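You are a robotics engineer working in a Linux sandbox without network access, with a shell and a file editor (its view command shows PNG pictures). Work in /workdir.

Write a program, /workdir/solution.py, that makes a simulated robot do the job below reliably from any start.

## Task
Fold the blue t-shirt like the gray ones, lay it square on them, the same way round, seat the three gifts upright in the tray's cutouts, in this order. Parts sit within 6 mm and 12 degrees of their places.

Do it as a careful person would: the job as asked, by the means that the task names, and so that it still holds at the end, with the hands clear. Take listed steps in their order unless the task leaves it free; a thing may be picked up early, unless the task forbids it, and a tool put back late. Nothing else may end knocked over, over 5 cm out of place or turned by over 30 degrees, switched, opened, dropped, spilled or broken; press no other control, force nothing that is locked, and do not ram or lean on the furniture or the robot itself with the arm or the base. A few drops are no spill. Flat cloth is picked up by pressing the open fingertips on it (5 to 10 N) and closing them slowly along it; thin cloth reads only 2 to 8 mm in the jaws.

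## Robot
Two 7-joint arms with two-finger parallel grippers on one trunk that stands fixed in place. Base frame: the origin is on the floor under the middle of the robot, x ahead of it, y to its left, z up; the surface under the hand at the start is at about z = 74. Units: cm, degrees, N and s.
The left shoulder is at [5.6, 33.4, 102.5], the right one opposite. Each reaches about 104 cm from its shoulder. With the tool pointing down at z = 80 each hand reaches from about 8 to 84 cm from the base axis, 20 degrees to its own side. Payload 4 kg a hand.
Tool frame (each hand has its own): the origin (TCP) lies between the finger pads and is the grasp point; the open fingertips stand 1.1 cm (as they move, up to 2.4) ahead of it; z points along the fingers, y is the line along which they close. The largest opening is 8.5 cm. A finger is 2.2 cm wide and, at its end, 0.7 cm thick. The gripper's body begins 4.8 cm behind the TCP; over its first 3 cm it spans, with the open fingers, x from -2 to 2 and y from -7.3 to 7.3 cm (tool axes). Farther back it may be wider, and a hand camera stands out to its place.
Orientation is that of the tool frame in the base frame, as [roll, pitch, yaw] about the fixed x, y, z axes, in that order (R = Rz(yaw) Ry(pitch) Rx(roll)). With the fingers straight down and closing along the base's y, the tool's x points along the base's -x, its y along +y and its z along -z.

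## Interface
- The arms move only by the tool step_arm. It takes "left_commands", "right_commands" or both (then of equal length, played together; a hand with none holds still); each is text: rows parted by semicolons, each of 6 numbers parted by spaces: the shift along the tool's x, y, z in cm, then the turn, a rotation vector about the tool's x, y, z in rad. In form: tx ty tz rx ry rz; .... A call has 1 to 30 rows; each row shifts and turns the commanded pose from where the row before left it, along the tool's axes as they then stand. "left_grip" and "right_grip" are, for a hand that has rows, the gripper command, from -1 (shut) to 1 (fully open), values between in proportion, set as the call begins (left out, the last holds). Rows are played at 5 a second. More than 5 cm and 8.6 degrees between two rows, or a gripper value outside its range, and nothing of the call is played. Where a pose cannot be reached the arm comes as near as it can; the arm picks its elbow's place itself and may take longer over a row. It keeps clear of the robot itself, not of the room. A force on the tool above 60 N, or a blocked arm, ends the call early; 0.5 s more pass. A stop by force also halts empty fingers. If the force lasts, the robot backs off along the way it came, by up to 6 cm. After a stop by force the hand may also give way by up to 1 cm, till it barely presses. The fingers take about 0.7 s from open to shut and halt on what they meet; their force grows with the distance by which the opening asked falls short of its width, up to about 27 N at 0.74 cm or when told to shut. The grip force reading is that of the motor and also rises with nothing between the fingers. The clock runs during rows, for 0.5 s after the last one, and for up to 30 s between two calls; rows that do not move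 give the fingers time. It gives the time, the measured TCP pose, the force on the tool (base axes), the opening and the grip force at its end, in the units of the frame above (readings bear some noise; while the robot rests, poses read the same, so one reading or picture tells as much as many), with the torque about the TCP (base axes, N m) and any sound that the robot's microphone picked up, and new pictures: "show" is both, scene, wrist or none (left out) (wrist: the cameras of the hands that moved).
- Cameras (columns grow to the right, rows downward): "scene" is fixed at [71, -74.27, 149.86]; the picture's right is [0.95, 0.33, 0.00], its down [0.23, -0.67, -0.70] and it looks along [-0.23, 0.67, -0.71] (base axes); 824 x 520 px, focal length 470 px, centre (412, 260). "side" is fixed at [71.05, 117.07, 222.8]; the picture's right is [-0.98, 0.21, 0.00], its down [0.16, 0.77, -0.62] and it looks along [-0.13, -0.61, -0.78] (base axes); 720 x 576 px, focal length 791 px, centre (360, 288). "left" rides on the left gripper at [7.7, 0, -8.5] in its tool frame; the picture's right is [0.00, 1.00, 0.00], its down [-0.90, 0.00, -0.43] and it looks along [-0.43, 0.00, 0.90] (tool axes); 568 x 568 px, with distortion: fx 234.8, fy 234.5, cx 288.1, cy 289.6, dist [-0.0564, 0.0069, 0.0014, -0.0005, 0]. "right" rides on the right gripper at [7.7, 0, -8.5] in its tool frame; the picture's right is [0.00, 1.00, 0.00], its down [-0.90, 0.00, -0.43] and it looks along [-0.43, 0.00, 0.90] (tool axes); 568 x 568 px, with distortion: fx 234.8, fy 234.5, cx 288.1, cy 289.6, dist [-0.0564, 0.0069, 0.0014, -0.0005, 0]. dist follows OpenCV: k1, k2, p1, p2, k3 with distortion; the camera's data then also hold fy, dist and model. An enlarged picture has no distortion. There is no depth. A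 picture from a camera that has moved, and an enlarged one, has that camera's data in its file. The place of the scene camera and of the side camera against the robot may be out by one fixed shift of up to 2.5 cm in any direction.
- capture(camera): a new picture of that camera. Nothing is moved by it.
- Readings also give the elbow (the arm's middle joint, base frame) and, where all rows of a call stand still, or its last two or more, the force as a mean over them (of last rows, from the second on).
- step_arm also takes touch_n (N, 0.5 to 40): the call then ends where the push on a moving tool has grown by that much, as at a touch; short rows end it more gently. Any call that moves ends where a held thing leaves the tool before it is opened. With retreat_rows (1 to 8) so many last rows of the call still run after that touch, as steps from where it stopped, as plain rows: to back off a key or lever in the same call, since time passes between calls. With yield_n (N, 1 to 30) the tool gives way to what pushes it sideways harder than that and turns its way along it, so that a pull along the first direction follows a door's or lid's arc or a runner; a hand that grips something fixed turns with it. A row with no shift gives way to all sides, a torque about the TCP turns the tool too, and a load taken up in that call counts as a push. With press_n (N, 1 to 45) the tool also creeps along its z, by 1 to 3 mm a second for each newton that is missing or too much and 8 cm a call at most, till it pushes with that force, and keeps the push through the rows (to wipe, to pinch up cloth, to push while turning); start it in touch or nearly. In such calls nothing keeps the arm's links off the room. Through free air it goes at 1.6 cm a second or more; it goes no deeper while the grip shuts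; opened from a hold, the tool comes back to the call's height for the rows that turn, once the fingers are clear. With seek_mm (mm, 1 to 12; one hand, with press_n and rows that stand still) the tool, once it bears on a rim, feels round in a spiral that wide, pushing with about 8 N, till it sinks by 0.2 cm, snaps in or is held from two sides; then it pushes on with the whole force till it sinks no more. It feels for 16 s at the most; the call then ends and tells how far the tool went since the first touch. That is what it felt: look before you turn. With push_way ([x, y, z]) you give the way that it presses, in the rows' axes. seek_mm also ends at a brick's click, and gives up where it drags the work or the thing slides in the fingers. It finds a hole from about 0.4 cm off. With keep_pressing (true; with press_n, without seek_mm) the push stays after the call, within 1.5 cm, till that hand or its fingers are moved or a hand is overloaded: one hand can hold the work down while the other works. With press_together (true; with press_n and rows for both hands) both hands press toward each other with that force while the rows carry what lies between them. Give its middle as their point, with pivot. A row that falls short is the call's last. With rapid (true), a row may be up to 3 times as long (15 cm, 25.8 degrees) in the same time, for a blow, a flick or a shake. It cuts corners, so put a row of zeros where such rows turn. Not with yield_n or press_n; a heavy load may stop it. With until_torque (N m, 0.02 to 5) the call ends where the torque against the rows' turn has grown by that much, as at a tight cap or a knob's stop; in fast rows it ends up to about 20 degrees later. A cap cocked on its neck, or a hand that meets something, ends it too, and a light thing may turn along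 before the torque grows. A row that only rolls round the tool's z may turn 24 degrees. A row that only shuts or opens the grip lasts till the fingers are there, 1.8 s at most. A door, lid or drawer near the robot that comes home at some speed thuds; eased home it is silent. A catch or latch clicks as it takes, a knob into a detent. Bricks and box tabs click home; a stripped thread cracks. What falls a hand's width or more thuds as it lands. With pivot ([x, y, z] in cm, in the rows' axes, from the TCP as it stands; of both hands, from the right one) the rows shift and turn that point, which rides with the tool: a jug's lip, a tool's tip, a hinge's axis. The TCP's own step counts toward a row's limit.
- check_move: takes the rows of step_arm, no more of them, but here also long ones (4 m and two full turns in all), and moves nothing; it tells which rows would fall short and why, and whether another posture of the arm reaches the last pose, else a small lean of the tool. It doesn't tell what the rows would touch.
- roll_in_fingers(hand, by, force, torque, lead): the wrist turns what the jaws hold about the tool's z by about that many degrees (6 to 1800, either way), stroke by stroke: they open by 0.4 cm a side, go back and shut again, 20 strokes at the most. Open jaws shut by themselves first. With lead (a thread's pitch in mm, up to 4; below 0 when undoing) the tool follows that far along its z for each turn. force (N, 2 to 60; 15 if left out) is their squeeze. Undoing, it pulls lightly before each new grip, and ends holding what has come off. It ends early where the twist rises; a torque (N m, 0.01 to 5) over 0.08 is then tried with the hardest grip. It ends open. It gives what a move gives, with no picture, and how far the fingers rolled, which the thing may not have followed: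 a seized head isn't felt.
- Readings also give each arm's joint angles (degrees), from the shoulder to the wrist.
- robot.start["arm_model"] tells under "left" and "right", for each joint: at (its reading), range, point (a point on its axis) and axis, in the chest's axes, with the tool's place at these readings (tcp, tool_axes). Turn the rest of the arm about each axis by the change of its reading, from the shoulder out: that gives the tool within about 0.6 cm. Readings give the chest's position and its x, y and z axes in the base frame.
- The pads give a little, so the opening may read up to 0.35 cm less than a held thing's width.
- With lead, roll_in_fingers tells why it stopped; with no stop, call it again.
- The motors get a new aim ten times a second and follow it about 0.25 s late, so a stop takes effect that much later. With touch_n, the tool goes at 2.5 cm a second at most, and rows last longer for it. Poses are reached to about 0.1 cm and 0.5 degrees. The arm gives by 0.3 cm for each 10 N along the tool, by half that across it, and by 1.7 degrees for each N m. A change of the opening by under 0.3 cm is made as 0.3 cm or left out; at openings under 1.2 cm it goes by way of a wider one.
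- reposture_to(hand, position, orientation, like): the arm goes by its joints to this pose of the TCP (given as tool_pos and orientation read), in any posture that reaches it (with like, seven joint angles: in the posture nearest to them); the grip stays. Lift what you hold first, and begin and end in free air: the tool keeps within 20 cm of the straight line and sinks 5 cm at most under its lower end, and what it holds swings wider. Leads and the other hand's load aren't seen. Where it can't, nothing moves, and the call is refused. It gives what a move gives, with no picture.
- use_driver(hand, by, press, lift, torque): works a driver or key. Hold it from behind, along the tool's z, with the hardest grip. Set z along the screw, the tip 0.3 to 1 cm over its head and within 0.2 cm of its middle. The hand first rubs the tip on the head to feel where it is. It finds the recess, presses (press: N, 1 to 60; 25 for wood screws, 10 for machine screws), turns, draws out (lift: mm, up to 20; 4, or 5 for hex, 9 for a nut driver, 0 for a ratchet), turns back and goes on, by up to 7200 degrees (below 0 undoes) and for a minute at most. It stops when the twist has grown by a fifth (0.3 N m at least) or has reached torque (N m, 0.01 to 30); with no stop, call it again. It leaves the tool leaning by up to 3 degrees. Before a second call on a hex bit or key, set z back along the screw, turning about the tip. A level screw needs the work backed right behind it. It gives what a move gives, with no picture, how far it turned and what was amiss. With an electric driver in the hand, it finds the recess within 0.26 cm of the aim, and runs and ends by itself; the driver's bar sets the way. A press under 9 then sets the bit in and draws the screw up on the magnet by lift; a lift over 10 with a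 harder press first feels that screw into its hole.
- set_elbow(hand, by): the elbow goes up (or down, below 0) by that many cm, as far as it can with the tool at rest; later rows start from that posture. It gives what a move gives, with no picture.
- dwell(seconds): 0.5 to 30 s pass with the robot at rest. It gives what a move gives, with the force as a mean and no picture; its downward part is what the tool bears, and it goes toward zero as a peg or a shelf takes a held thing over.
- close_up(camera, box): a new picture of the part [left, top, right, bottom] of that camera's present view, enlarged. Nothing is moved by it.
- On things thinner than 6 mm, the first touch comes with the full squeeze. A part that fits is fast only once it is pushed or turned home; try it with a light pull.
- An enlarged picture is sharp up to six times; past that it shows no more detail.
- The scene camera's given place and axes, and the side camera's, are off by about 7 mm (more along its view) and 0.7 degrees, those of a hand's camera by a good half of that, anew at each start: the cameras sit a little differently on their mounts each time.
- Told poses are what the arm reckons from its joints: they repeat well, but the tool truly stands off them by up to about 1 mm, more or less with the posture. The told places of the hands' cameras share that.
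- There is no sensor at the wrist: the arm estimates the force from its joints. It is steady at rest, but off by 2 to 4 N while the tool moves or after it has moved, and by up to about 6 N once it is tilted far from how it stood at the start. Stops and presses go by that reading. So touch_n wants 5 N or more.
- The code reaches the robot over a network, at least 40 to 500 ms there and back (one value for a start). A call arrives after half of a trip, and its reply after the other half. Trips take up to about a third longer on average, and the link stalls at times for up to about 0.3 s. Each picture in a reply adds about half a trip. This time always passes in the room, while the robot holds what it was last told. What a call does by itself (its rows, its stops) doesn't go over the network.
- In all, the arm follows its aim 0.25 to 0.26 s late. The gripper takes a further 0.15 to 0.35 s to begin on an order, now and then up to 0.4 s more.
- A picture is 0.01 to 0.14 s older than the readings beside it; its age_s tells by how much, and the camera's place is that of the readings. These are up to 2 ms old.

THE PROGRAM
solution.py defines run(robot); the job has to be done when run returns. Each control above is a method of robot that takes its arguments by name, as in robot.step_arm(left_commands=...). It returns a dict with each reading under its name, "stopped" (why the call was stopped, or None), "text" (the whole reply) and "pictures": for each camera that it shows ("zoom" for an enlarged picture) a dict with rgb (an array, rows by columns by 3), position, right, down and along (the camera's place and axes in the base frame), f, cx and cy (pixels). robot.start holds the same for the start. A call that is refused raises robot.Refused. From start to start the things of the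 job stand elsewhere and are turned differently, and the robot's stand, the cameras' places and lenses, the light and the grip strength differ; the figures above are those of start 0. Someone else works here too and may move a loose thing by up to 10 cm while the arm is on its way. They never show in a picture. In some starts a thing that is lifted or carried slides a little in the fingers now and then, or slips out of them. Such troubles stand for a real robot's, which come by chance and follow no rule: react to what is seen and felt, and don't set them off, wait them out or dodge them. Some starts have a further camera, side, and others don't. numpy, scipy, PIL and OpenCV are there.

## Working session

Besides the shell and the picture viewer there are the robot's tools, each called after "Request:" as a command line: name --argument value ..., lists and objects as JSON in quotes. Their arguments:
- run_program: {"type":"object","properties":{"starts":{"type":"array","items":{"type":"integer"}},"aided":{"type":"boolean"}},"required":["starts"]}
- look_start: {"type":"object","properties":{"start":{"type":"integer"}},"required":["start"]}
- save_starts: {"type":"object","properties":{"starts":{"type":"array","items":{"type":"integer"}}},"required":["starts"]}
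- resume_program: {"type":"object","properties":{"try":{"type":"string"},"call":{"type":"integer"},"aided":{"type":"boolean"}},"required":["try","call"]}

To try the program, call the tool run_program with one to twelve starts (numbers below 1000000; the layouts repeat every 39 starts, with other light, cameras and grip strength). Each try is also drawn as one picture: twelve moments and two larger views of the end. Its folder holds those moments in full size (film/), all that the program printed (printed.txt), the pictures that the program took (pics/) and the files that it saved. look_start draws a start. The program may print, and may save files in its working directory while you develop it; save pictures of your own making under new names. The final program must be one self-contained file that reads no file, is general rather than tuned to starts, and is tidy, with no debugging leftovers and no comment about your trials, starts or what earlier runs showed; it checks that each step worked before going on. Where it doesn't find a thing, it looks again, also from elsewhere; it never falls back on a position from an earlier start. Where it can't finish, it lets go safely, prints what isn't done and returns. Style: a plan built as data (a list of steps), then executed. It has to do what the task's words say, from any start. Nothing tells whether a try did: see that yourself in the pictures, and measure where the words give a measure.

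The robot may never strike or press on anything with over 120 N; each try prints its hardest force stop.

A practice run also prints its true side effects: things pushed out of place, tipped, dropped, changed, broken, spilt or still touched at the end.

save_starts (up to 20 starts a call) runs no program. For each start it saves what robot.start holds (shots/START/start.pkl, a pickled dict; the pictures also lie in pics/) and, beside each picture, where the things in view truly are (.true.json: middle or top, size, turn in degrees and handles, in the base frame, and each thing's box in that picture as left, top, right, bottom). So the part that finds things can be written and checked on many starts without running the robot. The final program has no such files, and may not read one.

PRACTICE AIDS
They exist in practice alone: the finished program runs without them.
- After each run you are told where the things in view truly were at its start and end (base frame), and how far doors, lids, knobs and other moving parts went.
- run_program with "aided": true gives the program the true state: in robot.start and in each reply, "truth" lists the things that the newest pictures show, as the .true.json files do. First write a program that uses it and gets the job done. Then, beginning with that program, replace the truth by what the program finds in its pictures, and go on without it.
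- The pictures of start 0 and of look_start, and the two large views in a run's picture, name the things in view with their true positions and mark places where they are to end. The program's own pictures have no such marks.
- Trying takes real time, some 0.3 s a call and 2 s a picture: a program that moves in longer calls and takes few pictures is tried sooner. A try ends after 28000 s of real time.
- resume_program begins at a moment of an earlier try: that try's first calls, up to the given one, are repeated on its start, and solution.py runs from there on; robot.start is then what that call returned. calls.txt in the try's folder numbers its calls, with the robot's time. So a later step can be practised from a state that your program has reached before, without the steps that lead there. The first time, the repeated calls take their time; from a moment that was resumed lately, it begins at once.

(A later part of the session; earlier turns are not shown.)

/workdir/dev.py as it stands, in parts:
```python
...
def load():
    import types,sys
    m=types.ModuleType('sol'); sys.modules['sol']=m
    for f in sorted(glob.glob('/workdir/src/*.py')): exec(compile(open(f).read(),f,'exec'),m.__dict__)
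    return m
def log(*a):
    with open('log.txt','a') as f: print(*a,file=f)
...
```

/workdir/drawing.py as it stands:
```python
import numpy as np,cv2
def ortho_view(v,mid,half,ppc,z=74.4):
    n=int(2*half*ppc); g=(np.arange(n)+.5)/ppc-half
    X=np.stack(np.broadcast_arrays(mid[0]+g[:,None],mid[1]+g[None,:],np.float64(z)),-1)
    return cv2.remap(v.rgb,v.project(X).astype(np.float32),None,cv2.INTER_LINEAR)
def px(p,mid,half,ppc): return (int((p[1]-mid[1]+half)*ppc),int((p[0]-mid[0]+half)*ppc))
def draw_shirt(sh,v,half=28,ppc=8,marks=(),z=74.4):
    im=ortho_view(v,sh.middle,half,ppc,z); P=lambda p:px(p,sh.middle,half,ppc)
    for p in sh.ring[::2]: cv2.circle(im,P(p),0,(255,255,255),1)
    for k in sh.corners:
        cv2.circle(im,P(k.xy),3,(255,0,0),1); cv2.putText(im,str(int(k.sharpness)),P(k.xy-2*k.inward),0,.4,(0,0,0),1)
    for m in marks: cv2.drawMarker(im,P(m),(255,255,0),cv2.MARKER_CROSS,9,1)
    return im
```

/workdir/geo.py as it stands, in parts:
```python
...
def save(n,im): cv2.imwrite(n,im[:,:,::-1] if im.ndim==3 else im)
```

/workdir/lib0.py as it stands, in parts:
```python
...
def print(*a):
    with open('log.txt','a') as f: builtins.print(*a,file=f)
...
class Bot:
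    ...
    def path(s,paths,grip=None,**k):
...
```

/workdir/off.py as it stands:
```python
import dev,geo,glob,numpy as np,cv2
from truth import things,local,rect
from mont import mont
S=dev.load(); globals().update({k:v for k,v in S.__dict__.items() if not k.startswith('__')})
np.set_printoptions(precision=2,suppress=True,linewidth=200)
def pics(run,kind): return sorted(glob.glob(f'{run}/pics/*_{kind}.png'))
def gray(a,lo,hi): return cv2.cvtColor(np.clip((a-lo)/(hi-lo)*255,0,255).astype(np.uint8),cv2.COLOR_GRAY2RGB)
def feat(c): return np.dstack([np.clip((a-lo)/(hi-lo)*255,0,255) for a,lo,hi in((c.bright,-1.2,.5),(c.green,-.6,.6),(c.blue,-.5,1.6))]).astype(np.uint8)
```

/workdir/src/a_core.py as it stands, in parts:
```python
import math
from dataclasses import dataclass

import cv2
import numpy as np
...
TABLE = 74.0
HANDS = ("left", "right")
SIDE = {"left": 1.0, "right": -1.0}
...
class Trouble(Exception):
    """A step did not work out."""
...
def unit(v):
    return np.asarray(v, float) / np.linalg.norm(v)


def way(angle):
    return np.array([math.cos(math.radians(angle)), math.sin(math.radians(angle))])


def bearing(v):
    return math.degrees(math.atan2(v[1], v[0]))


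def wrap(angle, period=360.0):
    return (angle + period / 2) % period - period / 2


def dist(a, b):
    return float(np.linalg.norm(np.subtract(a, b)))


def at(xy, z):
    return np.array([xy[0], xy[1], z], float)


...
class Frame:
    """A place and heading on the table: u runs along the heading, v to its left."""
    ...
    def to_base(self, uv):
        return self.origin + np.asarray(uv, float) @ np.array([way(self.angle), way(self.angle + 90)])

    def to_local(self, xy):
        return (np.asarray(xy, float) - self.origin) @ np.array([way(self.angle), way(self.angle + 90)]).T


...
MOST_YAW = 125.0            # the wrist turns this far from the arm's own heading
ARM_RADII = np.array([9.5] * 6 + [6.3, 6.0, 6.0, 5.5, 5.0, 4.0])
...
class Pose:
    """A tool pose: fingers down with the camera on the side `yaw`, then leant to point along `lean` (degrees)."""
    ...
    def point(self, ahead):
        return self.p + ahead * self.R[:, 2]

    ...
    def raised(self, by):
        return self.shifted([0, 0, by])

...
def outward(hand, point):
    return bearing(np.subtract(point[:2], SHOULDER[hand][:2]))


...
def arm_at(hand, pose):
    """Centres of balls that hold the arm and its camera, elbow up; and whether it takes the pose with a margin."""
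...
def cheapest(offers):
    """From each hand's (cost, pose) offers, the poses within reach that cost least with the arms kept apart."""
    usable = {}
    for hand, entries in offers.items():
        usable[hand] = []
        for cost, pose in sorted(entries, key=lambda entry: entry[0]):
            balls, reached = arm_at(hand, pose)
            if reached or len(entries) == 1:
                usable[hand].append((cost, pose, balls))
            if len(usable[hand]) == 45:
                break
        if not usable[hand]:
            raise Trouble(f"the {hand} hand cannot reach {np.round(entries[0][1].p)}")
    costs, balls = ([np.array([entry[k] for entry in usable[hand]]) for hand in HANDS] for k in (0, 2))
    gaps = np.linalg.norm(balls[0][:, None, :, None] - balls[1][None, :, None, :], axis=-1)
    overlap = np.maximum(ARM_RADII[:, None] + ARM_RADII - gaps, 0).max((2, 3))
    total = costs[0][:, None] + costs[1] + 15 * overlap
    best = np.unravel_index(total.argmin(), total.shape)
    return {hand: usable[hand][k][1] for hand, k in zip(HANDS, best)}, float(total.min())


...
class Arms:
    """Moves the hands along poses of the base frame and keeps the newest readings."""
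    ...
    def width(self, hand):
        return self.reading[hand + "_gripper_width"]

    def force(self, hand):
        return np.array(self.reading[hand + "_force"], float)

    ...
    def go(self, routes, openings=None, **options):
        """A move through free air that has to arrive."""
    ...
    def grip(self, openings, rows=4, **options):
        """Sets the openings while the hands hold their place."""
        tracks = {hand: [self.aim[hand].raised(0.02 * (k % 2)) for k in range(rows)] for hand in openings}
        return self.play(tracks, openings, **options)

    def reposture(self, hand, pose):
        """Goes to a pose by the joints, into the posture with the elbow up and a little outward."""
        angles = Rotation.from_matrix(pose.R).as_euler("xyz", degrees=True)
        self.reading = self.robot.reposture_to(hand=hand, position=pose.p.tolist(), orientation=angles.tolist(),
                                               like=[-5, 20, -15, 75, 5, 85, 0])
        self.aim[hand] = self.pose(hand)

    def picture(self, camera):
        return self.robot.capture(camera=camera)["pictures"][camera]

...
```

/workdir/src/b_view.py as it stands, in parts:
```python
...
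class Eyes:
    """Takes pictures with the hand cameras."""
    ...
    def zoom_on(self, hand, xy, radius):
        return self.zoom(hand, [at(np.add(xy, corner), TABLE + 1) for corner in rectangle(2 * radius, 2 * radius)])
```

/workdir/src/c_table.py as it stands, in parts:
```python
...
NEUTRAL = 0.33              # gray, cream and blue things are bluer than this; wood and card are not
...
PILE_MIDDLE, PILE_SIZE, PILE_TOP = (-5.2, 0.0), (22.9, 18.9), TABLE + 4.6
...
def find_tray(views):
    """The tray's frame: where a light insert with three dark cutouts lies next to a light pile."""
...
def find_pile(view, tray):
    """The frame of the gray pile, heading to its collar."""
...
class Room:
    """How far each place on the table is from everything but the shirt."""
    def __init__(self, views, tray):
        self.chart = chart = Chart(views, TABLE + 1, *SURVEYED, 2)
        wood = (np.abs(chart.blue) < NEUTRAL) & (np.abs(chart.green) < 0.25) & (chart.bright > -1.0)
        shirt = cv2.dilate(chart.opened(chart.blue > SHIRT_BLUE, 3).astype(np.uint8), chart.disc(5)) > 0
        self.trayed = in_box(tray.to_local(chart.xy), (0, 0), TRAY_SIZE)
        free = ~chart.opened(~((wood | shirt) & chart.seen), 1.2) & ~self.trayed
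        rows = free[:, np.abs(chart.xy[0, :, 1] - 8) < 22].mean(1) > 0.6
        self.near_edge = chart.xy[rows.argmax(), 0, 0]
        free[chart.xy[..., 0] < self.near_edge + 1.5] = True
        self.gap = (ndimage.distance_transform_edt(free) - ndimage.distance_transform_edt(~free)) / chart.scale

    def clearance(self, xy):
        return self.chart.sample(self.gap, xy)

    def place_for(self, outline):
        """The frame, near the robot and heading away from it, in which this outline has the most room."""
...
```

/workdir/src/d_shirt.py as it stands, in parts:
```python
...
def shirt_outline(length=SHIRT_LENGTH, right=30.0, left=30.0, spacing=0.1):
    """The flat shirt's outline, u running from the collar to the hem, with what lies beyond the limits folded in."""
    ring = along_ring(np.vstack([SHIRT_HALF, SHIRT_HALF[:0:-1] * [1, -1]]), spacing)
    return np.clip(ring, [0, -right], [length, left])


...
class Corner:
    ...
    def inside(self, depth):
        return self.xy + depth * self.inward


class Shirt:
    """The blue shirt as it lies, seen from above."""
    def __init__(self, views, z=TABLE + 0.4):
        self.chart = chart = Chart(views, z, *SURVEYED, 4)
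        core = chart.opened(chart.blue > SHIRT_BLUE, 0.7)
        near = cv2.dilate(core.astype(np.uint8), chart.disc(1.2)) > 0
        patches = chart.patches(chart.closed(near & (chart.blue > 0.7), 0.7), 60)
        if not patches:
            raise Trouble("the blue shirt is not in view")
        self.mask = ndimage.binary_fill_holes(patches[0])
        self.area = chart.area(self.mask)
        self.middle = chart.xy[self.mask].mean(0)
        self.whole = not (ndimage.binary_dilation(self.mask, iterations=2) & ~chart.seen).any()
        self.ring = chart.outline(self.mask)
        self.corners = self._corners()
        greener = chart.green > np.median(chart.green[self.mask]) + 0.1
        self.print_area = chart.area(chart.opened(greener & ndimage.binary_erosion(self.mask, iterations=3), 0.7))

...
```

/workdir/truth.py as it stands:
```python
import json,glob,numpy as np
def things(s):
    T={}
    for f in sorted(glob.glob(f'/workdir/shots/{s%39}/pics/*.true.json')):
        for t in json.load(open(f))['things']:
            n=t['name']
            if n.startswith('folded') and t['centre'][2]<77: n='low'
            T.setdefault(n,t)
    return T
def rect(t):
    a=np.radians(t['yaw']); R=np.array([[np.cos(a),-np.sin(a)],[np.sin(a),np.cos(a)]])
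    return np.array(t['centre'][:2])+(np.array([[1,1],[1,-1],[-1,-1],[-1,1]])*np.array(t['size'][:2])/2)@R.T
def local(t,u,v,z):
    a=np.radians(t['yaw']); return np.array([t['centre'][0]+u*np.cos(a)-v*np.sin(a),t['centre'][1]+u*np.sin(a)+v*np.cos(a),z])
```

View /workdir/v/a.png

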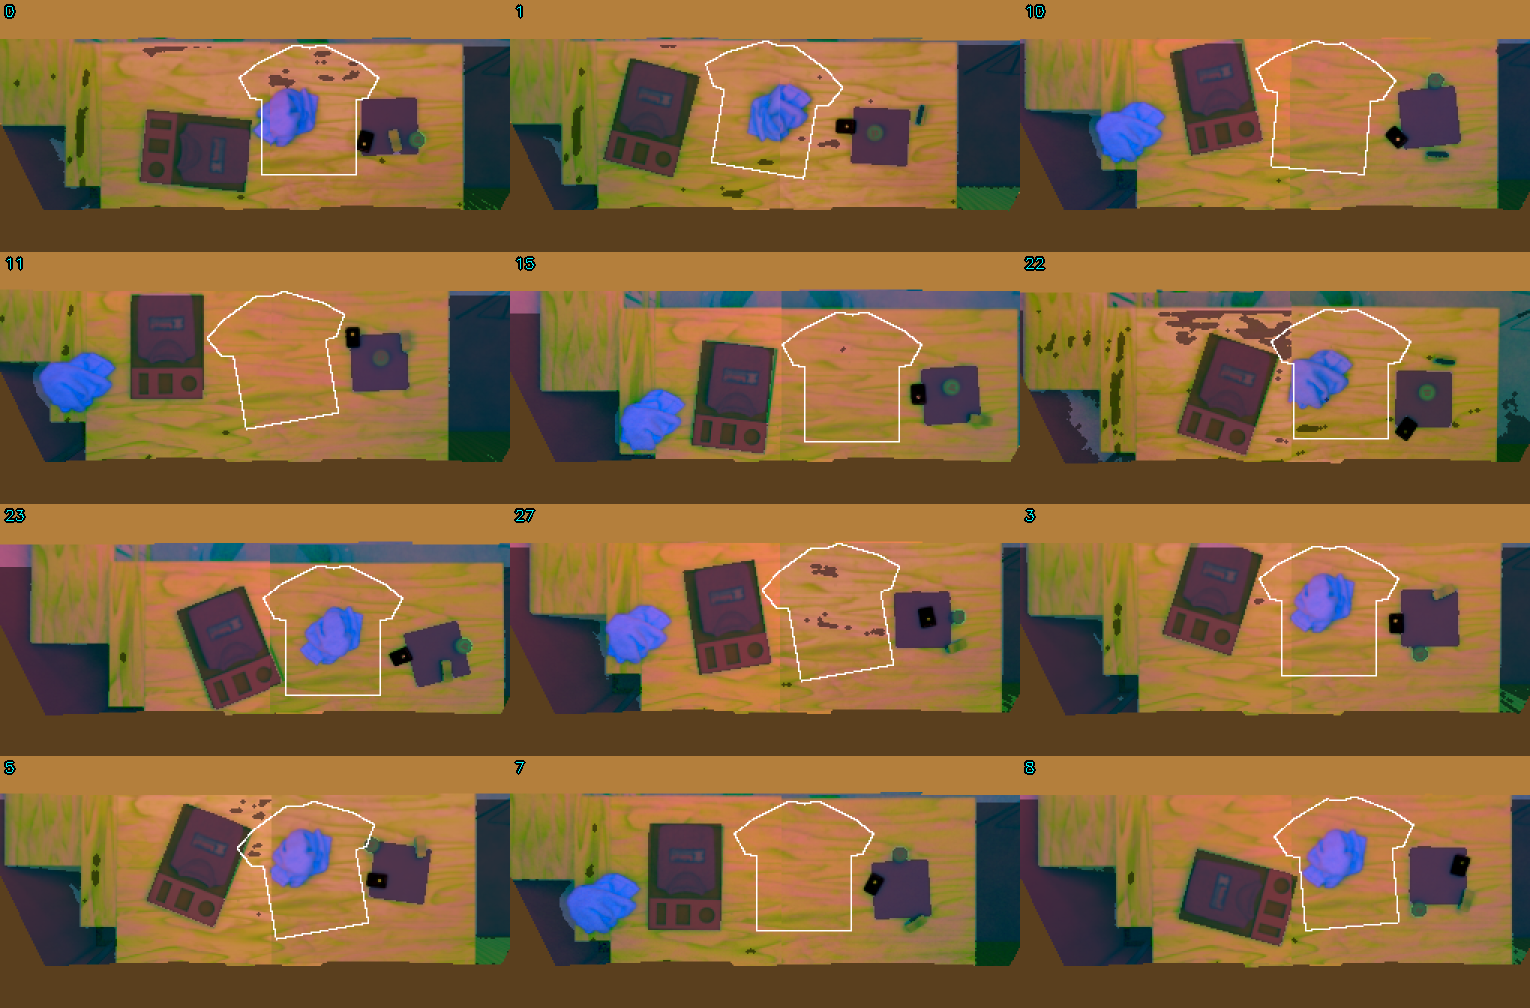

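```bash
cd /workdir && python3 - <<'EOF'
s=open('src/c_table.py').read()
s=s.replace("wood = (np.abs(chart.blue) < NEUTRAL) & (np.abs(chart.green) < 0.25) & (chart.bright > -1.0)","wood = (chart.blue < 0.58) & (np.abs(chart.green) < 0.28) & (chart.bright > -1.0)")
s=s.replace("& chart.seen), 1.2)","& chart.seen), 2.0)")
open('src/c_table.py','w').write(s)
s=open('src/a_core.py').read()
s=s.replace('''    usable = {}
    for hand, entries in offers.items():
        usable[hand] = []
        for cost, pose in sorted(entries, key=lambda entry: entry[0]):
            balls, reached = arm_at(hand, pose)
            if reached or len(entries) == 1:
                usable[hand].append((cost, pose, balls))
            if len(usable[hand]) == 45:
                break
        if not usable[hand]:
            raise Trouble(f"the {hand} hand cannot reach {np.round(entries[0][1].p)}")
    costs, balls = ([np.array([entry[k] for entry in usable[hand]]) for hand in HANDS] for k in (0, 2))
    gaps = np.linalg.norm(balls[0][:, None, :, None] - balls[1][None, :, None, :], axis=-1)
    overlap = np.maximum(ARM_RADII[:, None] + ARM_RADII - gaps, 0).max((2, 3))
    total = costs[0][:, None] + costs[1] + 15 * overlap
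    best = np.unravel_index(total.argmin(), total.shape)
    return {hand: usable[hand][k][1] for hand, k in zip(HANDS, best)}, float(total.min())
''','''    def usable(hand):
        for cost, pose in sorted(offers[hand], key=lambda offer: offer[0]):
            balls, reached = arm_at(hand, pose)
            if reached or len(offers[hand]) == 1:
                yield cost, pose, balls

    for count in (1, 70):
        entries = [list(islice(usable(hand), count)) for hand in HANDS]
        if not all(entries):
            raise Trouble("a place is out of reach")
        costs, poses, balls = ([[entry[k] for entry in own] for own in entries] for k in range(3))
        gaps = np.linalg.norm(np.array(balls[0])[:, None, :, None] - np.array(balls[1])[None, :, None, :], axis=-1)
        overlap = np.maximum(ARM_RADII[:, None] + ARM_RADII - gaps, 0).max((2, 3))
        if not overlap.any():
            break
    total = np.add.outer(*costs) + 15 * overlap
    best = np.unravel_index(total.argmin(), total.shape)
    return {hand: own[k] for hand, own, k in zip(HANDS, poses, best)}, float(total.min())
''')
s=s.replace("from dataclasses import dataclass\n","from dataclasses import dataclass\nfrom itertools import combinations, islice\n")
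open('src/a_core.py','w').write(s)
EOF
cat > src/e_cloth.py <<'EOF'
# ---------------------------------------------------------------- handling cloth

PINCH_AHEAD = 2.4           # pinched cloth sits this far ahead of the TCP
HELD_WIDTH = 0.06           # shut jaws read less than this when they are empty


@dataclass
class Spot:
    """A place to pinch: the jaws should close along the direction `across`, the more strictly the higher `care`."""
    xy: np.ndarray
    across: float
    care: float = 0.1


def pinch_offers(hand, spot, z, turn):
    """Poses with both fingertips at height z beside the spot, from which the hand can still turn by `turn`."""
    heading, offers = outward(hand, spot.xy), []
    for swing in range(-180, 180, 15):
        yaw = heading + wrap(spot.across + 90 + swing - heading)
        if abs(yaw - heading) <= MOST_YAW:
            strain = max(abs(yaw - heading), abs(yaw + turn - heading))
            for lean in (-20, -10, 0, 6, 12, 18, 24, 30, 36, 42):
                cost = spot.care * abs(wrap(swing, 180)) + 0.6 * abs(lean) + 0.03 * strain + max(strain - 110, 0) / 3
                tips = at(spot.xy, z + 1.1 * math.sin(math.radians(abs(lean))))
                offers.append((cost, Pose(tips, yaw, lean * way(yaw), PINCH_AHEAD)))
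    return offers


class Cloth:
    """Pinches cloth, carries it by its pinched points and lets it go."""

    def __init__(self, arms):
        self.arms = arms

    def tip(self, hand):
        return self.arms.aim[hand].point(PINCH_AHEAD)

    def plan_pinch(self, choices, z=TABLE + 0.1, turn=0.0):
        """The best poses for one of the choices, each of which gives some hands a spot."""
        plans = []
        for spots in choices:
            offers = {hand: pinch_offers(hand, spots[hand], z, turn) if hand in spots else [(0.0, self.arms.aim[hand])]
                      for hand in HANDS}
            try:
                poses, cost = cheapest(offers)
            except Trouble:
                continue
            plans.append((cost, {hand: poses[hand] for hand in spots}))
        if not plans:
            raise Trouble("the cloth is out of reach")
        return min(plans, key=lambda plan: plan[0])[1]

    def pinch(self, poses, opening=3.0, hover=5.0):
        arms = self.arms
        routes = arms.routes({hand: [(pose.raised(hover).p, pose.yaw)] for hand, pose in poses.items()})
        arms.go({hand: routes[hand][:-1] + [pose.raised(hover), pose.raised(2.0)] for hand, pose in poses.items()},
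                {hand: opening for hand in poses})
        if arms.move(poses, step=0.5, touch_n=12):
            for hand in poses:
                if arms.force(hand)[2] < 6:
                    arms.move({hand: poses[hand]}, step=0.5, touch_n=8)
        arms.grip({hand: 0.0 for hand in poses})
        self.check(poses)

    def check(self, hands):
        for hand in hands:
            if self.arms.width(hand) < HELD_WIDTH:
                raise Trouble(f"the {hand} hand holds no cloth")

    def carry(self, paths, step=4.0, keep_lean=False):
        """Moves the pinched points along paths[hand], a list of (point, yaw)."""
        self.arms.go(self.arms.routes(paths, PINCH_AHEAD, keep_lean), step=step)
        self.check(paths)

    def release(self, hands, opening=3.5):
        self.arms.grip({hand: opening for hand in hands})
        self.arms.move({hand: self.arms.aim[hand].raised(5.0) for hand in hands}, step=2.5)

    def fold(self, poses, hinge, height, opening=3.0, land=TABLE + 1.6):
        """Pinches the cloth and takes it in an arc over the hinge, a frame whose u runs along the fold."""
        self.pinch(poses, opening)
        paths = {}
        for hand in poses:
            u, v = hinge.to_local(self.tip(hand)[:2])
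            paths[hand] = [(at(hinge.to_base([u, v * math.cos(angle)]),
                               TABLE + 0.6 + height * abs(v) * math.sin(angle) + (land - TABLE - 0.6) * angle / math.pi),
                            poses[hand].yaw) for angle in np.linspace(0, math.pi, 8)[1:]]
        self.carry(paths, step=3.0, keep_lean=True)
        self.release(poses, opening)


class Line:
    """The line between both hands' pinches; its heading has the left hand on the left."""

    def __init__(self, cloth):
        self.cloth = cloth
        self._measure()

    def _measure(self):
        left, right = (self.cloth.tip(hand) for hand in HANDS)
        self.middle, self.half = (left + right) / 2, dist(left[:2], right[:2]) / 2
        self.heading = wrap(bearing(left - right) - 90)
        self.yaws = {hand: self.cloth.arms.aim[hand].yaw - self.heading for hand in HANDS}

    def _paths(self, legs):
        paths = {hand: [] for hand in HANDS}
        for middle, heading, half in legs:
            pieces = max(1, math.ceil(abs(heading - self.heading) / 25))
            for share in np.arange(1, pieces + 1) / pieces:
                place, angle, reach = (a + share * (b - a) for a, b in
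                                       ((self.middle, middle), (self.heading, heading), (self.half, half)))
                for hand in HANDS:
                    paths[hand].append((place + at(SIDE[hand] * reach * way(angle + 90), 0), self.yaws[hand] + angle))
            self.middle, self.heading, self.half = middle, heading, half
        return paths

    def carry(self, points, heading=None, half=None, step=4.0):
        """Takes the middle along the points; a new heading or length is taken up in the last leg."""
        last = (points[-1], self.heading if heading is None else heading, self.half if half is None else half)
        self.cloth.carry(self._paths([(point, self.heading, self.half) for point in points[:-1]] + [last]), step)

    def stretch(self, most):
        """Parts the hands till the cloth is taut, and eases it a little."""
        arms = self.cloth.arms
        arms.move(arms.routes(self._paths([(self.middle, self.heading, most / 2)]), PINCH_AHEAD, keep_lean=True),
                  step=0.5, touch_n=6)
        self._measure()
        self.cloth.check(HANDS)
        self.half -= 0.7
EOF
cat > src/f_job.py <<'EOF'
# ---------------------------------------------------------------- the job's state

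LOOK_HEIGHT = 116.0


def other(hand):
    return HANDS[1 - HANDS.index(hand)]


class Job:
    """The robot's parts and what is known of the table."""

    def __init__(self, robot):
        self.arms = Arms(robot)
        self.eyes = Eyes(self.arms)
        self.cloth = Cloth(self.arms)
        self.tray = self.room = self.work = self.shirt = self.shirt_frame = None
        self.shirt_xy, self.shirt_length = None, SHIRT_LENGTH

    def put_hands(self, places, **options):
        self.arms.go(self.arms.routes({hand: [(np.array(place, float), 0.0)] for hand, place in places.items()}),
                     **options)

    def hover(self, xy, z=LOOK_HEIGHT, hand=None):
        """Brings a camera above the place and the other hand out of the way; returns the camera's hand."""
        hand = hand or ("left" if xy[1] > 0 else "right")
        aside = SIDE[other(hand)] * max(SIDE[other(hand)] * xy[1] + 38, 20)
        self.put_hands({hand: [min(xy[0] - 6, 58), xy[1], z], other(hand): [42, aside, 108]})
        return hand

    def overviews(self):
        """Both cameras' views of the whole table."""
        self.put_hands({hand: [48, 30 * SIDE[hand], LOOK_HEIGHT] for hand in HANDS})
        return [self.eyes.view(hand) for hand in HANDS]

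    def look_at_shirt(self, z=TABLE + 0.4):
        """The shirt from straight above; where it is not wholly in view, it is looked for on the whole table."""
        for attempt in range(3):
            try:
                shirt = Shirt([self.eyes.zoom_on(self.hover(self.shirt_xy), self.shirt_xy, 30)], z)
                centred = dist(shirt.middle, self.shirt_xy) < 12
                self.shirt_xy = shirt.middle
                if (shirt.whole and centred) or attempt == 2:
                    self.shirt = shirt
                    return shirt
            except Trouble:
                self.shirt_xy = Shirt(self.overviews(), z).middle
        raise Trouble("the blue shirt is not in view")


def survey(job):
    """Finds the tray, the shirt and a free place to fold it."""
    for hand in sorted(HANDS, key=lambda hand: -abs(job.arms.aim[hand].p[1])):
        job.arms.reposture(hand, Pose([48, 30 * SIDE[hand], LOOK_HEIGHT]))
    views = job.overviews()
    job.tray = find_tray(views)
    job.room = Room(views, job.tray)
    job.work = job.room.place_for(shirt_outline(spacing=1.0))
    job.shirt_xy = Shirt(views).middle
EOF
cat > src/g_fold.py <<'EOF'
# ---------------------------------------------------------------- spreading the shirt

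HANG_HEIGHT = TABLE + 46.0


def corner_spot(corner):
    return Spot(corner.inside(1.8), bearing(corner.inward) + 90)


def either_way(first, second):
    return [{"left": first, "right": second}, {"left": second, "right": first}]


def hang_up(job, poses, longest, hover):
    """Pinches two points and holds the shirt up by them, taut, above the near end of the work place."""
    job.cloth.pinch(poses, hover=hover)
    line = Line(job.cloth)
    above = np.minimum((line.middle[:2] + job.shirt.middle) / 2, [56, 90])
    line.carry([line.middle + [0, 0, 6], at(above, HANG_HEIGHT - 8)], step=4.5)
    line.carry([at((above + job.work.to_base([8, 0])) / 2, HANG_HEIGHT + 3), at(job.work.to_base([8, 0]), HANG_HEIGHT)],
               heading=job.work.angle, step=4.5)
    line.stretch(longest)
    return line


def hang_by_hem(job, hem, left_corner=None):
    first, second, frame = hem
    spots = [Spot(corner.xy + 1.6 * unit(frame.origin - corner.xy) + 0.9 * way(frame.angle), frame.angle, care=0.5)
             for corner in (first, second)]
    choices = either_way(*spots)
    if left_corner is not None:
        choices = [min(choices, key=lambda choice: dist(choice["left"].xy, left_corner))]
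    else:
        choices = [choice for choice in choices if choice["left"].xy[1] > choice["right"].xy[1] - 10]
    turn = job.work.angle - wrap(bearing(choices[0]["left"].xy - choices[0]["right"].xy) - 90)
    return hang_up(job, job.cloth.plan_pinch(choices, turn=turn if len(choices) == 1 else 0.0), SHIRT_WIDTH + 2, 7.0)


def lay_flat(job, line):
    """Draws the hanging shirt out over the work place, collar first."""
    end = SHIRT_LENGTH - 1.0
    line.carry([at(job.work.to_base([u, 0]), TABLE + z)
                for u, z in ((-3, 45), (-3, 42), (16, 21), (end - 5.5, 5), (end, 1.3))], step=3.5)
    job.cloth.release(HANDS)


def lay_sideways(job, line):
    """Puts the hem down across the work place, so that the hands can swap corners; returns the right hand's corner."""
    towards = -1.0 if job.work.origin[1] > 0 else 1.0
    line.carry([at(job.work.to_base([20, -11 * towards]), HANG_HEIGHT - 1)], heading=job.work.angle + 90 * towards)
    line.carry([at(job.work.to_base([20, v * towards]), TABLE + z) for v, z in ((-6, 30), (0, 12), (9, 4), (13, 1.5))])
    corner = job.cloth.tip("right")[:2]
    job.cloth.release(HANDS)
    return corner


def shake_out(job, corners):
    """Hangs the shirt up by two corners and lays it down again; returns where these have come to lie."""
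    choices = [choice for choice in either_way(*map(corner_spot, corners))
               if choice["left"].xy[1] > choice["right"].xy[1] - 6]
    poses = job.cloth.plan_pinch(choices)
    if max(np.linalg.norm(pose.lean) for pose in poses.values()) > 37:
        raise Trouble("the corners are out of reach")
    line = hang_up(job, poses, 52.0, 14.0)
    line.carry([at(job.work.to_base([u, 0]), TABLE + z) for u, z in ((0, 42), (10, 26), (30, 10))])
    line.carry([at(job.work.to_base([41, 0]), TABLE + 2.5)], half=min(line.half, 18.0))
    places = [job.cloth.tip(hand)[:2] for hand in HANDS]
    job.cloth.release(HANDS)
    return places


def fetch(job, corner):
    """Lifts the shirt clear by one corner and draws it out across the work place."""
    hand = "left" if corner.xy[1] > job.work.origin[1] else "right"
    poses = job.cloth.plan_pinch([{hand: corner_spot(corner)}])
    job.put_hands({other(hand): [40, 48 * SIDE[other(hand)], 108]})
    job.cloth.pinch(poses, hover=14.0)
    above = np.minimum(job.shirt.middle, [52, 90])
    points = [job.cloth.tip(hand) + [0, 0, 8], at(above, TABLE + 45), at(above, TABLE + 60)]
    points += [at(job.work.to_base([u, v * SIDE[hand]]), TABLE + z)
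               for u, v, z in ((8, 8, 60), (1, -12, 55), (3, -11, 46), (24, 0, 22), (45, 11, 2))]
    job.cloth.carry({hand: [(point, poses[hand].yaw) for point in points]}, step=4.5)
    job.cloth.release([hand])


def sharp_corners(shirt):
    ranked = sorted(shirt.corners, key=lambda corner: -corner.sharpness)
    if len(ranked) < 2:
        raise Trouble("the shirt shows no corners")
    return [corner for corner in ranked if corner.sharpness > min(63, ranked[1].sharpness - 1)]


def pick_corners(shirt, laid):
    """The two sharp corners farthest apart; or, after a pair was tried, one of that pair and a new one."""
    corners = sharp_corners(shirt)
    if laid is not None:
        across = way(bearing(laid[0] - laid[1]) + 90)
        new = max(corners, key=lambda corner: abs((corner.xy - laid[0]) @ across) + 0.1 * corner.sharpness)
        olds = [min(shirt.corners, key=lambda corner: dist(corner.xy, place)) for place in laid]
        olds = [old for old in olds if dist(old.xy, new.xy) > 15]
        if olds:
            return new, min(olds, key=lambda old: dist(old.xy, new.xy))
    return max(combinations(corners, 2), key=lambda pair: dist(pair[0].xy, pair[1].xy))


def spread_shirt(job):
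    """Brings the shirt flat and face down into the work place, collar towards the robot."""
    laid = left_corner = None
    hem_tries = 0
    for _ in range(16):
        shirt = job.look_at_shirt()
        flat, hems = shirt.flat(), shirt.hems()
        placed = flat and dist(flat[0].origin, job.work.origin) < 6 and abs(wrap(flat[0].angle - job.work.angle)) < 15
        if placed and shirt.print_area < 5:
            job.shirt_frame, job.shirt_length = flat
            return
        try:
            if placed:
                left_corner, hem_tries = lay_sideways(job, hang_by_hem(job, hems[0])), 0
            elif hems and hem_tries < 2:
                hem_tries += 1
                lay_flat(job, hang_by_hem(job, hems[0], left_corner))
                laid = left_corner = None
            elif job.room.clearance(shirt.middle[None])[0] > 0 and shirt.middle[1] > job.tray.origin[1]:
                hem_tries, left_corner = 0, None
                laid = shake_out(job, pick_corners(shirt, laid))
            else:
                hem_tries, left_corner, laid = 0, None, None
                fetch(job, min(sharp_corners(shirt), key=lambda corner: dist(corner.xy, job.work.origin)))
            job.shirt_xy = job.work.to_base([21, 0])
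        except Trouble as trouble:
            print(f"spreading the shirt: {trouble}")
            put_shirt_down(job)
            laid = left_corner = None
    raise Trouble("the shirt does not lie flat")


def put_shirt_down(job):
    """Lowers whatever cloth the hands still hold onto the work place and lets go."""
    arms = job.arms
    holding = [hand for hand in HANDS if HELD_WIDTH < arms.width(hand) < 1.5]
    high = any(job.cloth.tip(hand)[2] > TABLE + 12 for hand in holding)
    if high and len(holding) == 1:
        hand = holding[0]
        job.put_hands({other(hand): [40, 48 * SIDE[other(hand)], 108]})
        points = [at(job.work.to_base([u, v * SIDE[hand]]), TABLE + z)
                  for u, v, z in ((10, 6, 58), (1, -12, 55), (3, -11, 46), (24, 0, 22), (45, 11, 2))]
        arms.move(arms.routes({hand: [(point, arms.aim[hand].yaw) for point in points]}, PINCH_AHEAD))
    elif high:
        arms.move(arms.routes({hand: [(at(job.work.to_base([u, 10 * SIDE[hand]]), TABLE + z), 0.0)
                                      for u, z in ((5, 45), (38, 3))] for hand in HANDS}, PINCH_AHEAD))
    job.cloth.release(HANDS)


# ---------------------------------------------------------------- folding the shirt

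HALF_FOLDED = PILE_SIZE[1] / 2 - 0.2
FOLD_TAKES = 0.8            # a fold comes to lie this much farther in than midway between pinch and release


def refit(job, outline, allowed, what):
    """Looks at the shirt and checks it against the outline that it should have by now."""
    shirt = job.look_at_shirt(TABLE + 0.8)
    job.shirt_frame, miss = shirt.fit(job.shirt_frame, outline)
    if miss > allowed:
        raise Trouble(f"{what} is off by {miss:.1f} cm")


def fold_side(job, hand):
    """Folds the sleeve and the side that lie towards this hand in over the back."""
    side, frame = SIDE[hand], job.shirt_frame
    ring = frame.to_local(job.shirt.ring) * [1, side]
    sleeve = ring[ring[:, 0] < 20]
    room = job.room.clearance(frame.to_base(sleeve * [1, side]))
    tip = sleeve[np.argmax(sleeve[:, 1] + 1.5 * np.minimum(room - 1.5, 0))]
    flank = np.percentile(ring[ring[:, 0] > job.shirt_length - 5, 1], 95)
    hem = np.array([job.shirt_length - 1.8, flank - 1.0])
    spots = [Spot(frame.to_base(uv * [1, side]), frame.angle + 90) for uv in (tip + 1.6 * unit([10, 12] - tip), hem)]
    hinge = Frame(frame.to_base([0, side * (HALF_FOLDED + FOLD_TAKES)]), frame.angle)
    job.cloth.fold(job.cloth.plan_pinch(either_way(*spots)), hinge, VARIANT.get("side_height", 0.55))
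    limits = {"right": HALF_FOLDED, "left": HALF_FOLDED if hand == "left" else 30.0}
    refit(job, shirt_outline(job.shirt_length, **limits), 2.2, f"the {hand} fold")


def fold_hem_up(job):
    """Folds the lower part up over the back, to the length of the gray shirts."""
    frame = job.shirt_frame
    ring = frame.to_local(job.shirt.ring)
    spots = {}
    for hand in HANDS:
        v = SIDE[hand] * (HALF_FOLDED - 2.4)
        end = ring[np.abs(ring[:, 1] - v) < 0.7, 0].max()
        spots[hand] = Spot(frame.to_base([end - 1.3, v]), frame.angle, care=0.3)
    hinge = Frame(frame.to_base([PILE_SIZE[0] + VARIANT.get("cross_takes", 0.3), 0]), frame.angle + 90)
    job.cloth.fold(job.cloth.plan_pinch([spots], TABLE + 0.3), hinge, VARIANT.get("cross_height", 0.6), 3.5, TABLE + 2.6)
    refit(job, shirt_outline(PILE_SIZE[0], HALF_FOLDED, HALF_FOLDED), 2.4, "the cross fold")


def locate_pile(job):
    hand = job.hover(job.tray.origin, 110)
    view = job.eyes.view(hand)
    job.tray = find_tray([view])
    job.pile = find_pile(job.eyes.zoom_on(hand, job.tray.origin, 22), job.tray)


def stack_shirt(job):
    """Takes the folded shirt by its fold, so that it turns face up, and lays it on the pile."""
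    frame, pile = job.shirt_frame, job.pile
    ring = frame.to_local(job.shirt.ring)
    length = np.median(ring[(np.abs(ring[:, 1]) < 6.5) & (ring[:, 0] > 12), 0])
    right, left = np.percentile(ring[np.abs(ring[:, 0] - length + 4) < 2, 1], [15, 85])
    inset = VARIANT.get("inset", 1.3)
    spots = {hand: Spot(frame.to_base([length - inset, (left + right) / 2 + SIDE[hand] * (HALF_FOLDED - 2.5)]),
                        frame.angle, care=0.3) for hand in HANDS}
    heading = frame.angle + wrap(pile.angle - frame.angle)
    job.cloth.pinch(job.cloth.plan_pinch([spots], TABLE + 0.5, heading - frame.angle), VARIANT.get("opening", 4.5))
    line, hang = Line(job.cloth), length - inset
    lifted = PILE_TOP + hang + 3
    line.carry([at(frame.to_base([hang - back, (left + right) / 2]), z)
                for back, z in ((2, TABLE + 8), (9, TABLE + 19), (13, lifted))], half=line.half + 0.3, step=3.5)
    end = -PILE_SIZE[0] / 2 + inset + VARIANT.get("end", 0.5)
    line.carry([at(pile.to_base([end + hang + 1, 0]), lifted)], heading, step=3.5)
    line.carry([at(pile.to_base([end + u, 0]), PILE_TOP + z)
                for u, z in ((hang - 1, hang - 1), (hang / 2 - 1, hang / 2 + 1), (2, 4), (0, 1.5))], step=2.5)
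    job.cloth.release(HANDS, 4.5)
    job.shirt_xy = pile.origin
EOF
cat > exp.py <<'EOF'
import dev,time,os,numpy as np,geo,traceback
from dev import log
S=dev.load(); S.print=log; S.VARIANT={}
globals().update({k:v for k,v in S.__dict__.items() if not k.startswith('__')})
from drawing import draw_shirt
N=[0]; TAG=['heap']
def watch(name):
    f=getattr(S,name)
    def g(*a,**k):
        log('>>',name); TAG[0]=name; return f(*a,**k)
    setattr(S,name,g)
for n in 'lay_flat lay_sideways shake_out fetch put_shirt_down fold_side fold_hem_up stack_shirt'.split(): watch(n)
init=S.Shirt.__init__
def shirt_init(self,views,z=74.4):
    init(self,views,z)
    if len(views)==1:
        N[0]+=1; geo.save(f'look{N[0]:02d}_{TAG[0]}.png',draw_shirt(self,views[0],28,8,z=z))
        log('LOOK',N[0],TAG[0],f'area {self.area:.0f} print {self.print_area:.0f} whole {self.whole}',self.middle.round(1))
S.Shirt.__init__=shirt_init
fit=S.Shirt.fit
def shirt_fit(self,start,outline):
    f,m=fit(self,start,outline); uv=f.to_local(self.ring)
    log('FIT',f.origin.round(1),round(f.angle,1),'miss',round(m,2),'u',uv[:,0].min().round(1),uv[:,0].max().round(1),'v',[(float(uv[np.abs(uv[:,0]-u)<.5,1].min().round(1)),float(uv[np.abs(uv[:,0]-u)<.5,1].max().round(1))) for u in (5,12,19,28,36) if u<uv[:,0].max()-1]); return f,m
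S.Shirt.fit=shirt_fit
VARS={1:dict(side_height=.55),10:dict(side_height=.45,cross_height=.45),23:dict(side_height=.7,cross_height=.75,inset=1.8,opening=5),0:dict(inset=1.0,opening=4),11:{},3:dict(side_height=.4)}
def run(robot):
    s=int(os.getcwd().split('start')[1]); S.VARIANT.update(VARS.get(s%39,{}))
    log('variant',S.VARIANT,'wall',time.time()%10000)
    job=S.Job(robot)
    try:
        S.survey(job); log('work',job.work,'tray',job.tray)
        S.spread_shirt(job); S.fold_side(job,'right'); S.fold_side(job,'left'); S.fold_hem_up(job)
        S.locate_pile(job); log('pile',job.pile); S.stack_shirt(job)
        sh=job.look_at_shirt(80.0); f,m=sh.fit(Frame(job.pile.to_base([11.45,0]),job.pile.angle+180),shirt_outline(22.9,9.25,9.25))
        uv=job.pile.to_local(sh.ring); log('ON PILE u',uv[:,0].min(),uv[:,0].max(),'v',uv[:,1].min(),uv[:,1].max())
    except Exception: log('EXC',traceback.format_exc())
    job.arms.picture('scene')
    log('wall',time.time()%10000)
EOF
cat > fake.py <<'EOF'
"""kinematic stand-in to catch code errors offline"""
import pickle,numpy as np,geo,glob
from scipy.spatial.transform import Rotation as Rot
class Fake:
    class Refused(Exception): pass
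    def __init__(s,start,zooms=(),wide=None):
        s.start=pickle.load(open(f'/workdir/shots/{start}/start.pkl','rb')); s.r=dict(s.start); s.r['text']=''; s.r['stopped']=None; s.zooms=list(zooms); s.wide=wide; s.rows=0
    def step_arm(s,**k):
        r=dict(s.r)
        for h in('left','right'):
            if h+'_commands' in k:
                p=np.array(r[h+'_tool_pos'],float); R=Rot.from_euler('xyz',r[h+'_orientation'],degrees=True).as_matrix()
                rows=k[h+'_commands'].split(';')
                for row in rows:
                    x=np.array(row.split(),float); assert np.linalg.norm(x[:3])<=5 and np.degrees(np.linalg.norm(x[3:]))<=8.6,row
                    p=p+R@x[:3]; R=R@Rot.from_rotvec(x[3:]).as_matrix()
                r[h+'_tool_pos']=p.round(2).tolist(); r[h+'_orientation']=Rot.from_matrix(R).as_euler('xyz',degrees=True).round(1).tolist()
                if h+'_grip' in k: r[h+'_gripper_width']=max(.3,(k[h+'_grip']+1)*4.25)
        s.rows+=len(rows); s.r=r; return r
    def reposture_to(s,hand,position,orientation,like):
        s.r={**s.r,hand+'_tool_pos':position,hand+'_orientation':orientation}; return s.r
    def capture(s,camera): return {'pictures':{camera:geo.load(s.wide[camera])}}
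    def close_up(s,camera,box): return {'pictures':{'zoom':geo.load(s.zooms.pop(0))}}
EOF
mkdir -p /tmp/x_start24 && cd /tmp/x_start24 && rm -f log.txt && python3 - <<'EOF'
import sys,time; sys.path.insert(0,'/workdir')
import exp,fake,dev
from off import pics
r='/workdir/runs/009_start219'; z=pics(r,'zoom'); z63=pics('/workdir/runs/009_start63','zoom')
F=fake.Fake(24,[z[0],z[1],z[2],z[3],z[4],z63[5],z63[5],z63[6],z63[6]],{'left':pics(r,'left')[1],'right':pics(r,'right')[1],'scene':pics(r,'scene')[0]})
exp.S.refit=lambda job,*a: job.look_at_shirt()
exp.S.find_pile=lambda v,t: exp.Frame(t.to_base([-5,0]),t.angle)
mv=exp.S.Arms.move
def move(self,routes,*a,**k):
    o=mv(self,routes,*a,**k); dev.log('  ',*[f"{h[0]}{self.aim[h].p.round().astype(int)} y{self.aim[h].yaw:.0f} l{self.aim[h].lean.round().astype(int)}" for h in routes]); return o
exp.S.Arms.move=move
t=time.time(); exp.run(F); print(time.time()-t,F.rows)
EOF
cat log.txt | cut -c1-200
```

```text
5.6975319385528564 354
variant {} wall 6160.867086172104
   l[ 48  30 116] y0 l[0 0] r[ 48 -30 116] y0 l[0 0]
work Frame(origin=array([28.,  1.]), angle=0) tray Frame(origin=array([ 56. , -38.5]), angle=0)
   l[ 45   6 116] y0 l[0 0] r[ 42 -32 108] y0 l[0 0]
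LOOK 1 heap area 287 print 0 whole True [51.9  5.7]
>> shake_out
   l[46 14 78] y-57 l[0 0] r[57 -4 78] y73 l[0 0]
   l[46 14 76] y-57 l[0 0] r[57 -4 76] y73 l[0 0]
   l[ 46  14 114] y-57 l[0 0] r[ 57  -3 114] y73 l[5 3]
   l[ 36  11 122] y-88 l[ 2 -2] r[ 36  -9 122] y42 l[2 2]
   l[ 36  27 122] y-88 l[ 2 -2] r[ 36 -25 122] y42 l[2 2]
   l[58 26 86] y-88 l[0 0] r[ 58 -24  86] y42 l[0 0]
   l[69 19 79] y-88 l[0 0] r[ 69 -17  79] y42 l[0 0]
   l[69 19 84] y-88 l[0 0] r[ 69 -17  84] y42 l[0 0]
   l[ 43   1 116] y0 l[0 0] r[ 42 -37 108] y0 l[0 0]
LOOK 2 shake_out area 950 print 0 whole True [63.2  8.2]
   l[ 57   8 116] y0 l[ 5 -3] r[ 42 -30 108] y0 l[0 0]
LOOK 3 shake_out area 1392 print 0 whole True [52.5  4.7]
FIT [30.8  4.3] 0.2 miss 1.4 u -0.3 43.3 v [(-15.7, 16.1), (-20.6, 22.5), (-15.2, 15.6), (-15.5, 15.5), (-15.5, 15.3)]
>> fold_side
   l[ 71 -10  79] y0 l[18  0] r[ 42 -15  78] y0 l[0 0]
   l[ 71 -10  77] y0 l[18  0] r[ 42 -15  76] y0 l[0 0]
   l[71 -1 78] y0 l[18  0] r[41  3 78] y0 l[11 11]
   l[71 -1 83] y0 l[18  0] r[41  3 83] y0 l[11 11]
   l[ 46   5 116] y0 l[0 0] r[ 42 -33 108] y0 l[0 0]
LOOK 4 fold_side area 1029 print 0 whole True [52.8  8.9]
>> fold_side
   l[42 25 78] y0 l[0 0] r[71 18 79] y30 l[21 12]
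   l[42 25 76] y0 l[0 0] r[71 18 77] y30 l[21 12]
   l[42  4 78] y0 l[ 7 -6] r[71 10 78] y30 l[21 12]
   l[42  4 83] y0 l[ 7 -6] r[71 10 83] y30 l[21 12]
   l[ 47   9 116] y0 l[0 0] r[ 42 -29 108] y0 l[0 0]
LOOK 5 fold_side area 663 print 0 whole True [53.7  4.9]
>> fold_hem_up
   l[73 12 79] y90 l[  0 -10] r[73 -3 79] y90 l[ 0 18]
   l[73 12 77] y90 l[  0 -10] r[73 -3 77] y90 l[ 0 18]
   l[34 12 79] y88 l[  0 -10] r[35 -3 79] y90 l[ 0 18]
   l[34 12 84] y88 l[  0 -10] r[35 -3 84] y90 l[ 0 18]
   l[ 48   5 116] y0 l[0 0] r[ 42 -33 108] y0 l[0 0]
LOOK 6 fold_hem_up area 323 print 14 whole True [70.4  6.1]
   l[ 58   6 116] y0 l[ 8 -4] r[ 42 -32 108] y0 l[0 0]
LOOK 7 fold_hem_up area 323 print 14 whole True [70.4  6.1]
   r[ 50 -38 110] y0 l[0 0] l[ 42  20 108] y0 l[0 0]
pile Frame(origin=array([ 51. , -38.5]), angle=0)
>> stack_shirt
   l[75 13 79] y90 l[  0 -20] r[75 -2 79] y75 l[ 5 17]
   l[75 13 77] y90 l[  0 -20] r[75 -2 77] y75 l[ 5 17]
   l[ 61  13 128] y90 l[25 -9] r[ 61  -2 128] y75 l[29 16]
EXC Traceback (most recent call last):
  File "/workdir/exp.py", line 33, in run
    S.locate_pile(job); log('pile',job.pile); S.stack_shirt(job)
                                              ~~~~~~~~~~~~~^^^^^
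  File "/workdir/exp.py", line 10, in g
    log('>>',name); TAG[0]=name; return f(*a,**k)
                                        ~^^^^^^^^
  File "/workdir/src/g_fold.py", line 222, in stack_shirt
    line.carry([at(pile.to_base([end + hang + 1, 0]), lifted)], heading, step=3.5)
    ~~~~~~~~~~^^^^^^^^^^^^^^^^^^^^^^^^^^^^^^^^^^^^^^^^^^^^^^^^^^^^^^^^^^^^^^^^^^^^
  File "/workdir/src/e_cloth.py", line 120, in carry
    self.cloth.carry(self._paths([(point, self.heading, self.half) for point in points[:-1]] + [last]), step)
    ~~~~~~~~~~~~~~~~^^^^^^^^^^^^^^^^^^^^^^^^^^^^^^^^^^^^^^^^^^^^^^^^^^^^^^^^^^^^^^^^^^^^^^^^^^^^^^^^^^^^^^^^^
  File "/workdir/src/e_cloth.py", line 72, in carry
    self.arms.go(self.arms.routes(paths, PINCH_AHEAD, keep_lean), step=step)
                 ~~~~~~~~~~~~~~~~^^^^^^^^^^^^^^^^^^^^^^^^^^^^^^^
  File "/workdir/src/a_core.py", line 251, in routes
    before = cheapest(offers)[0]
             ~~~~~~~~^^^^^^^^
  File "/workdir/src/a_core.py", line 156, in cheapest
    raise Trouble("a place is out of reach")
sol.Trouble: a place is out of reach

wall 6166.562875509262
```

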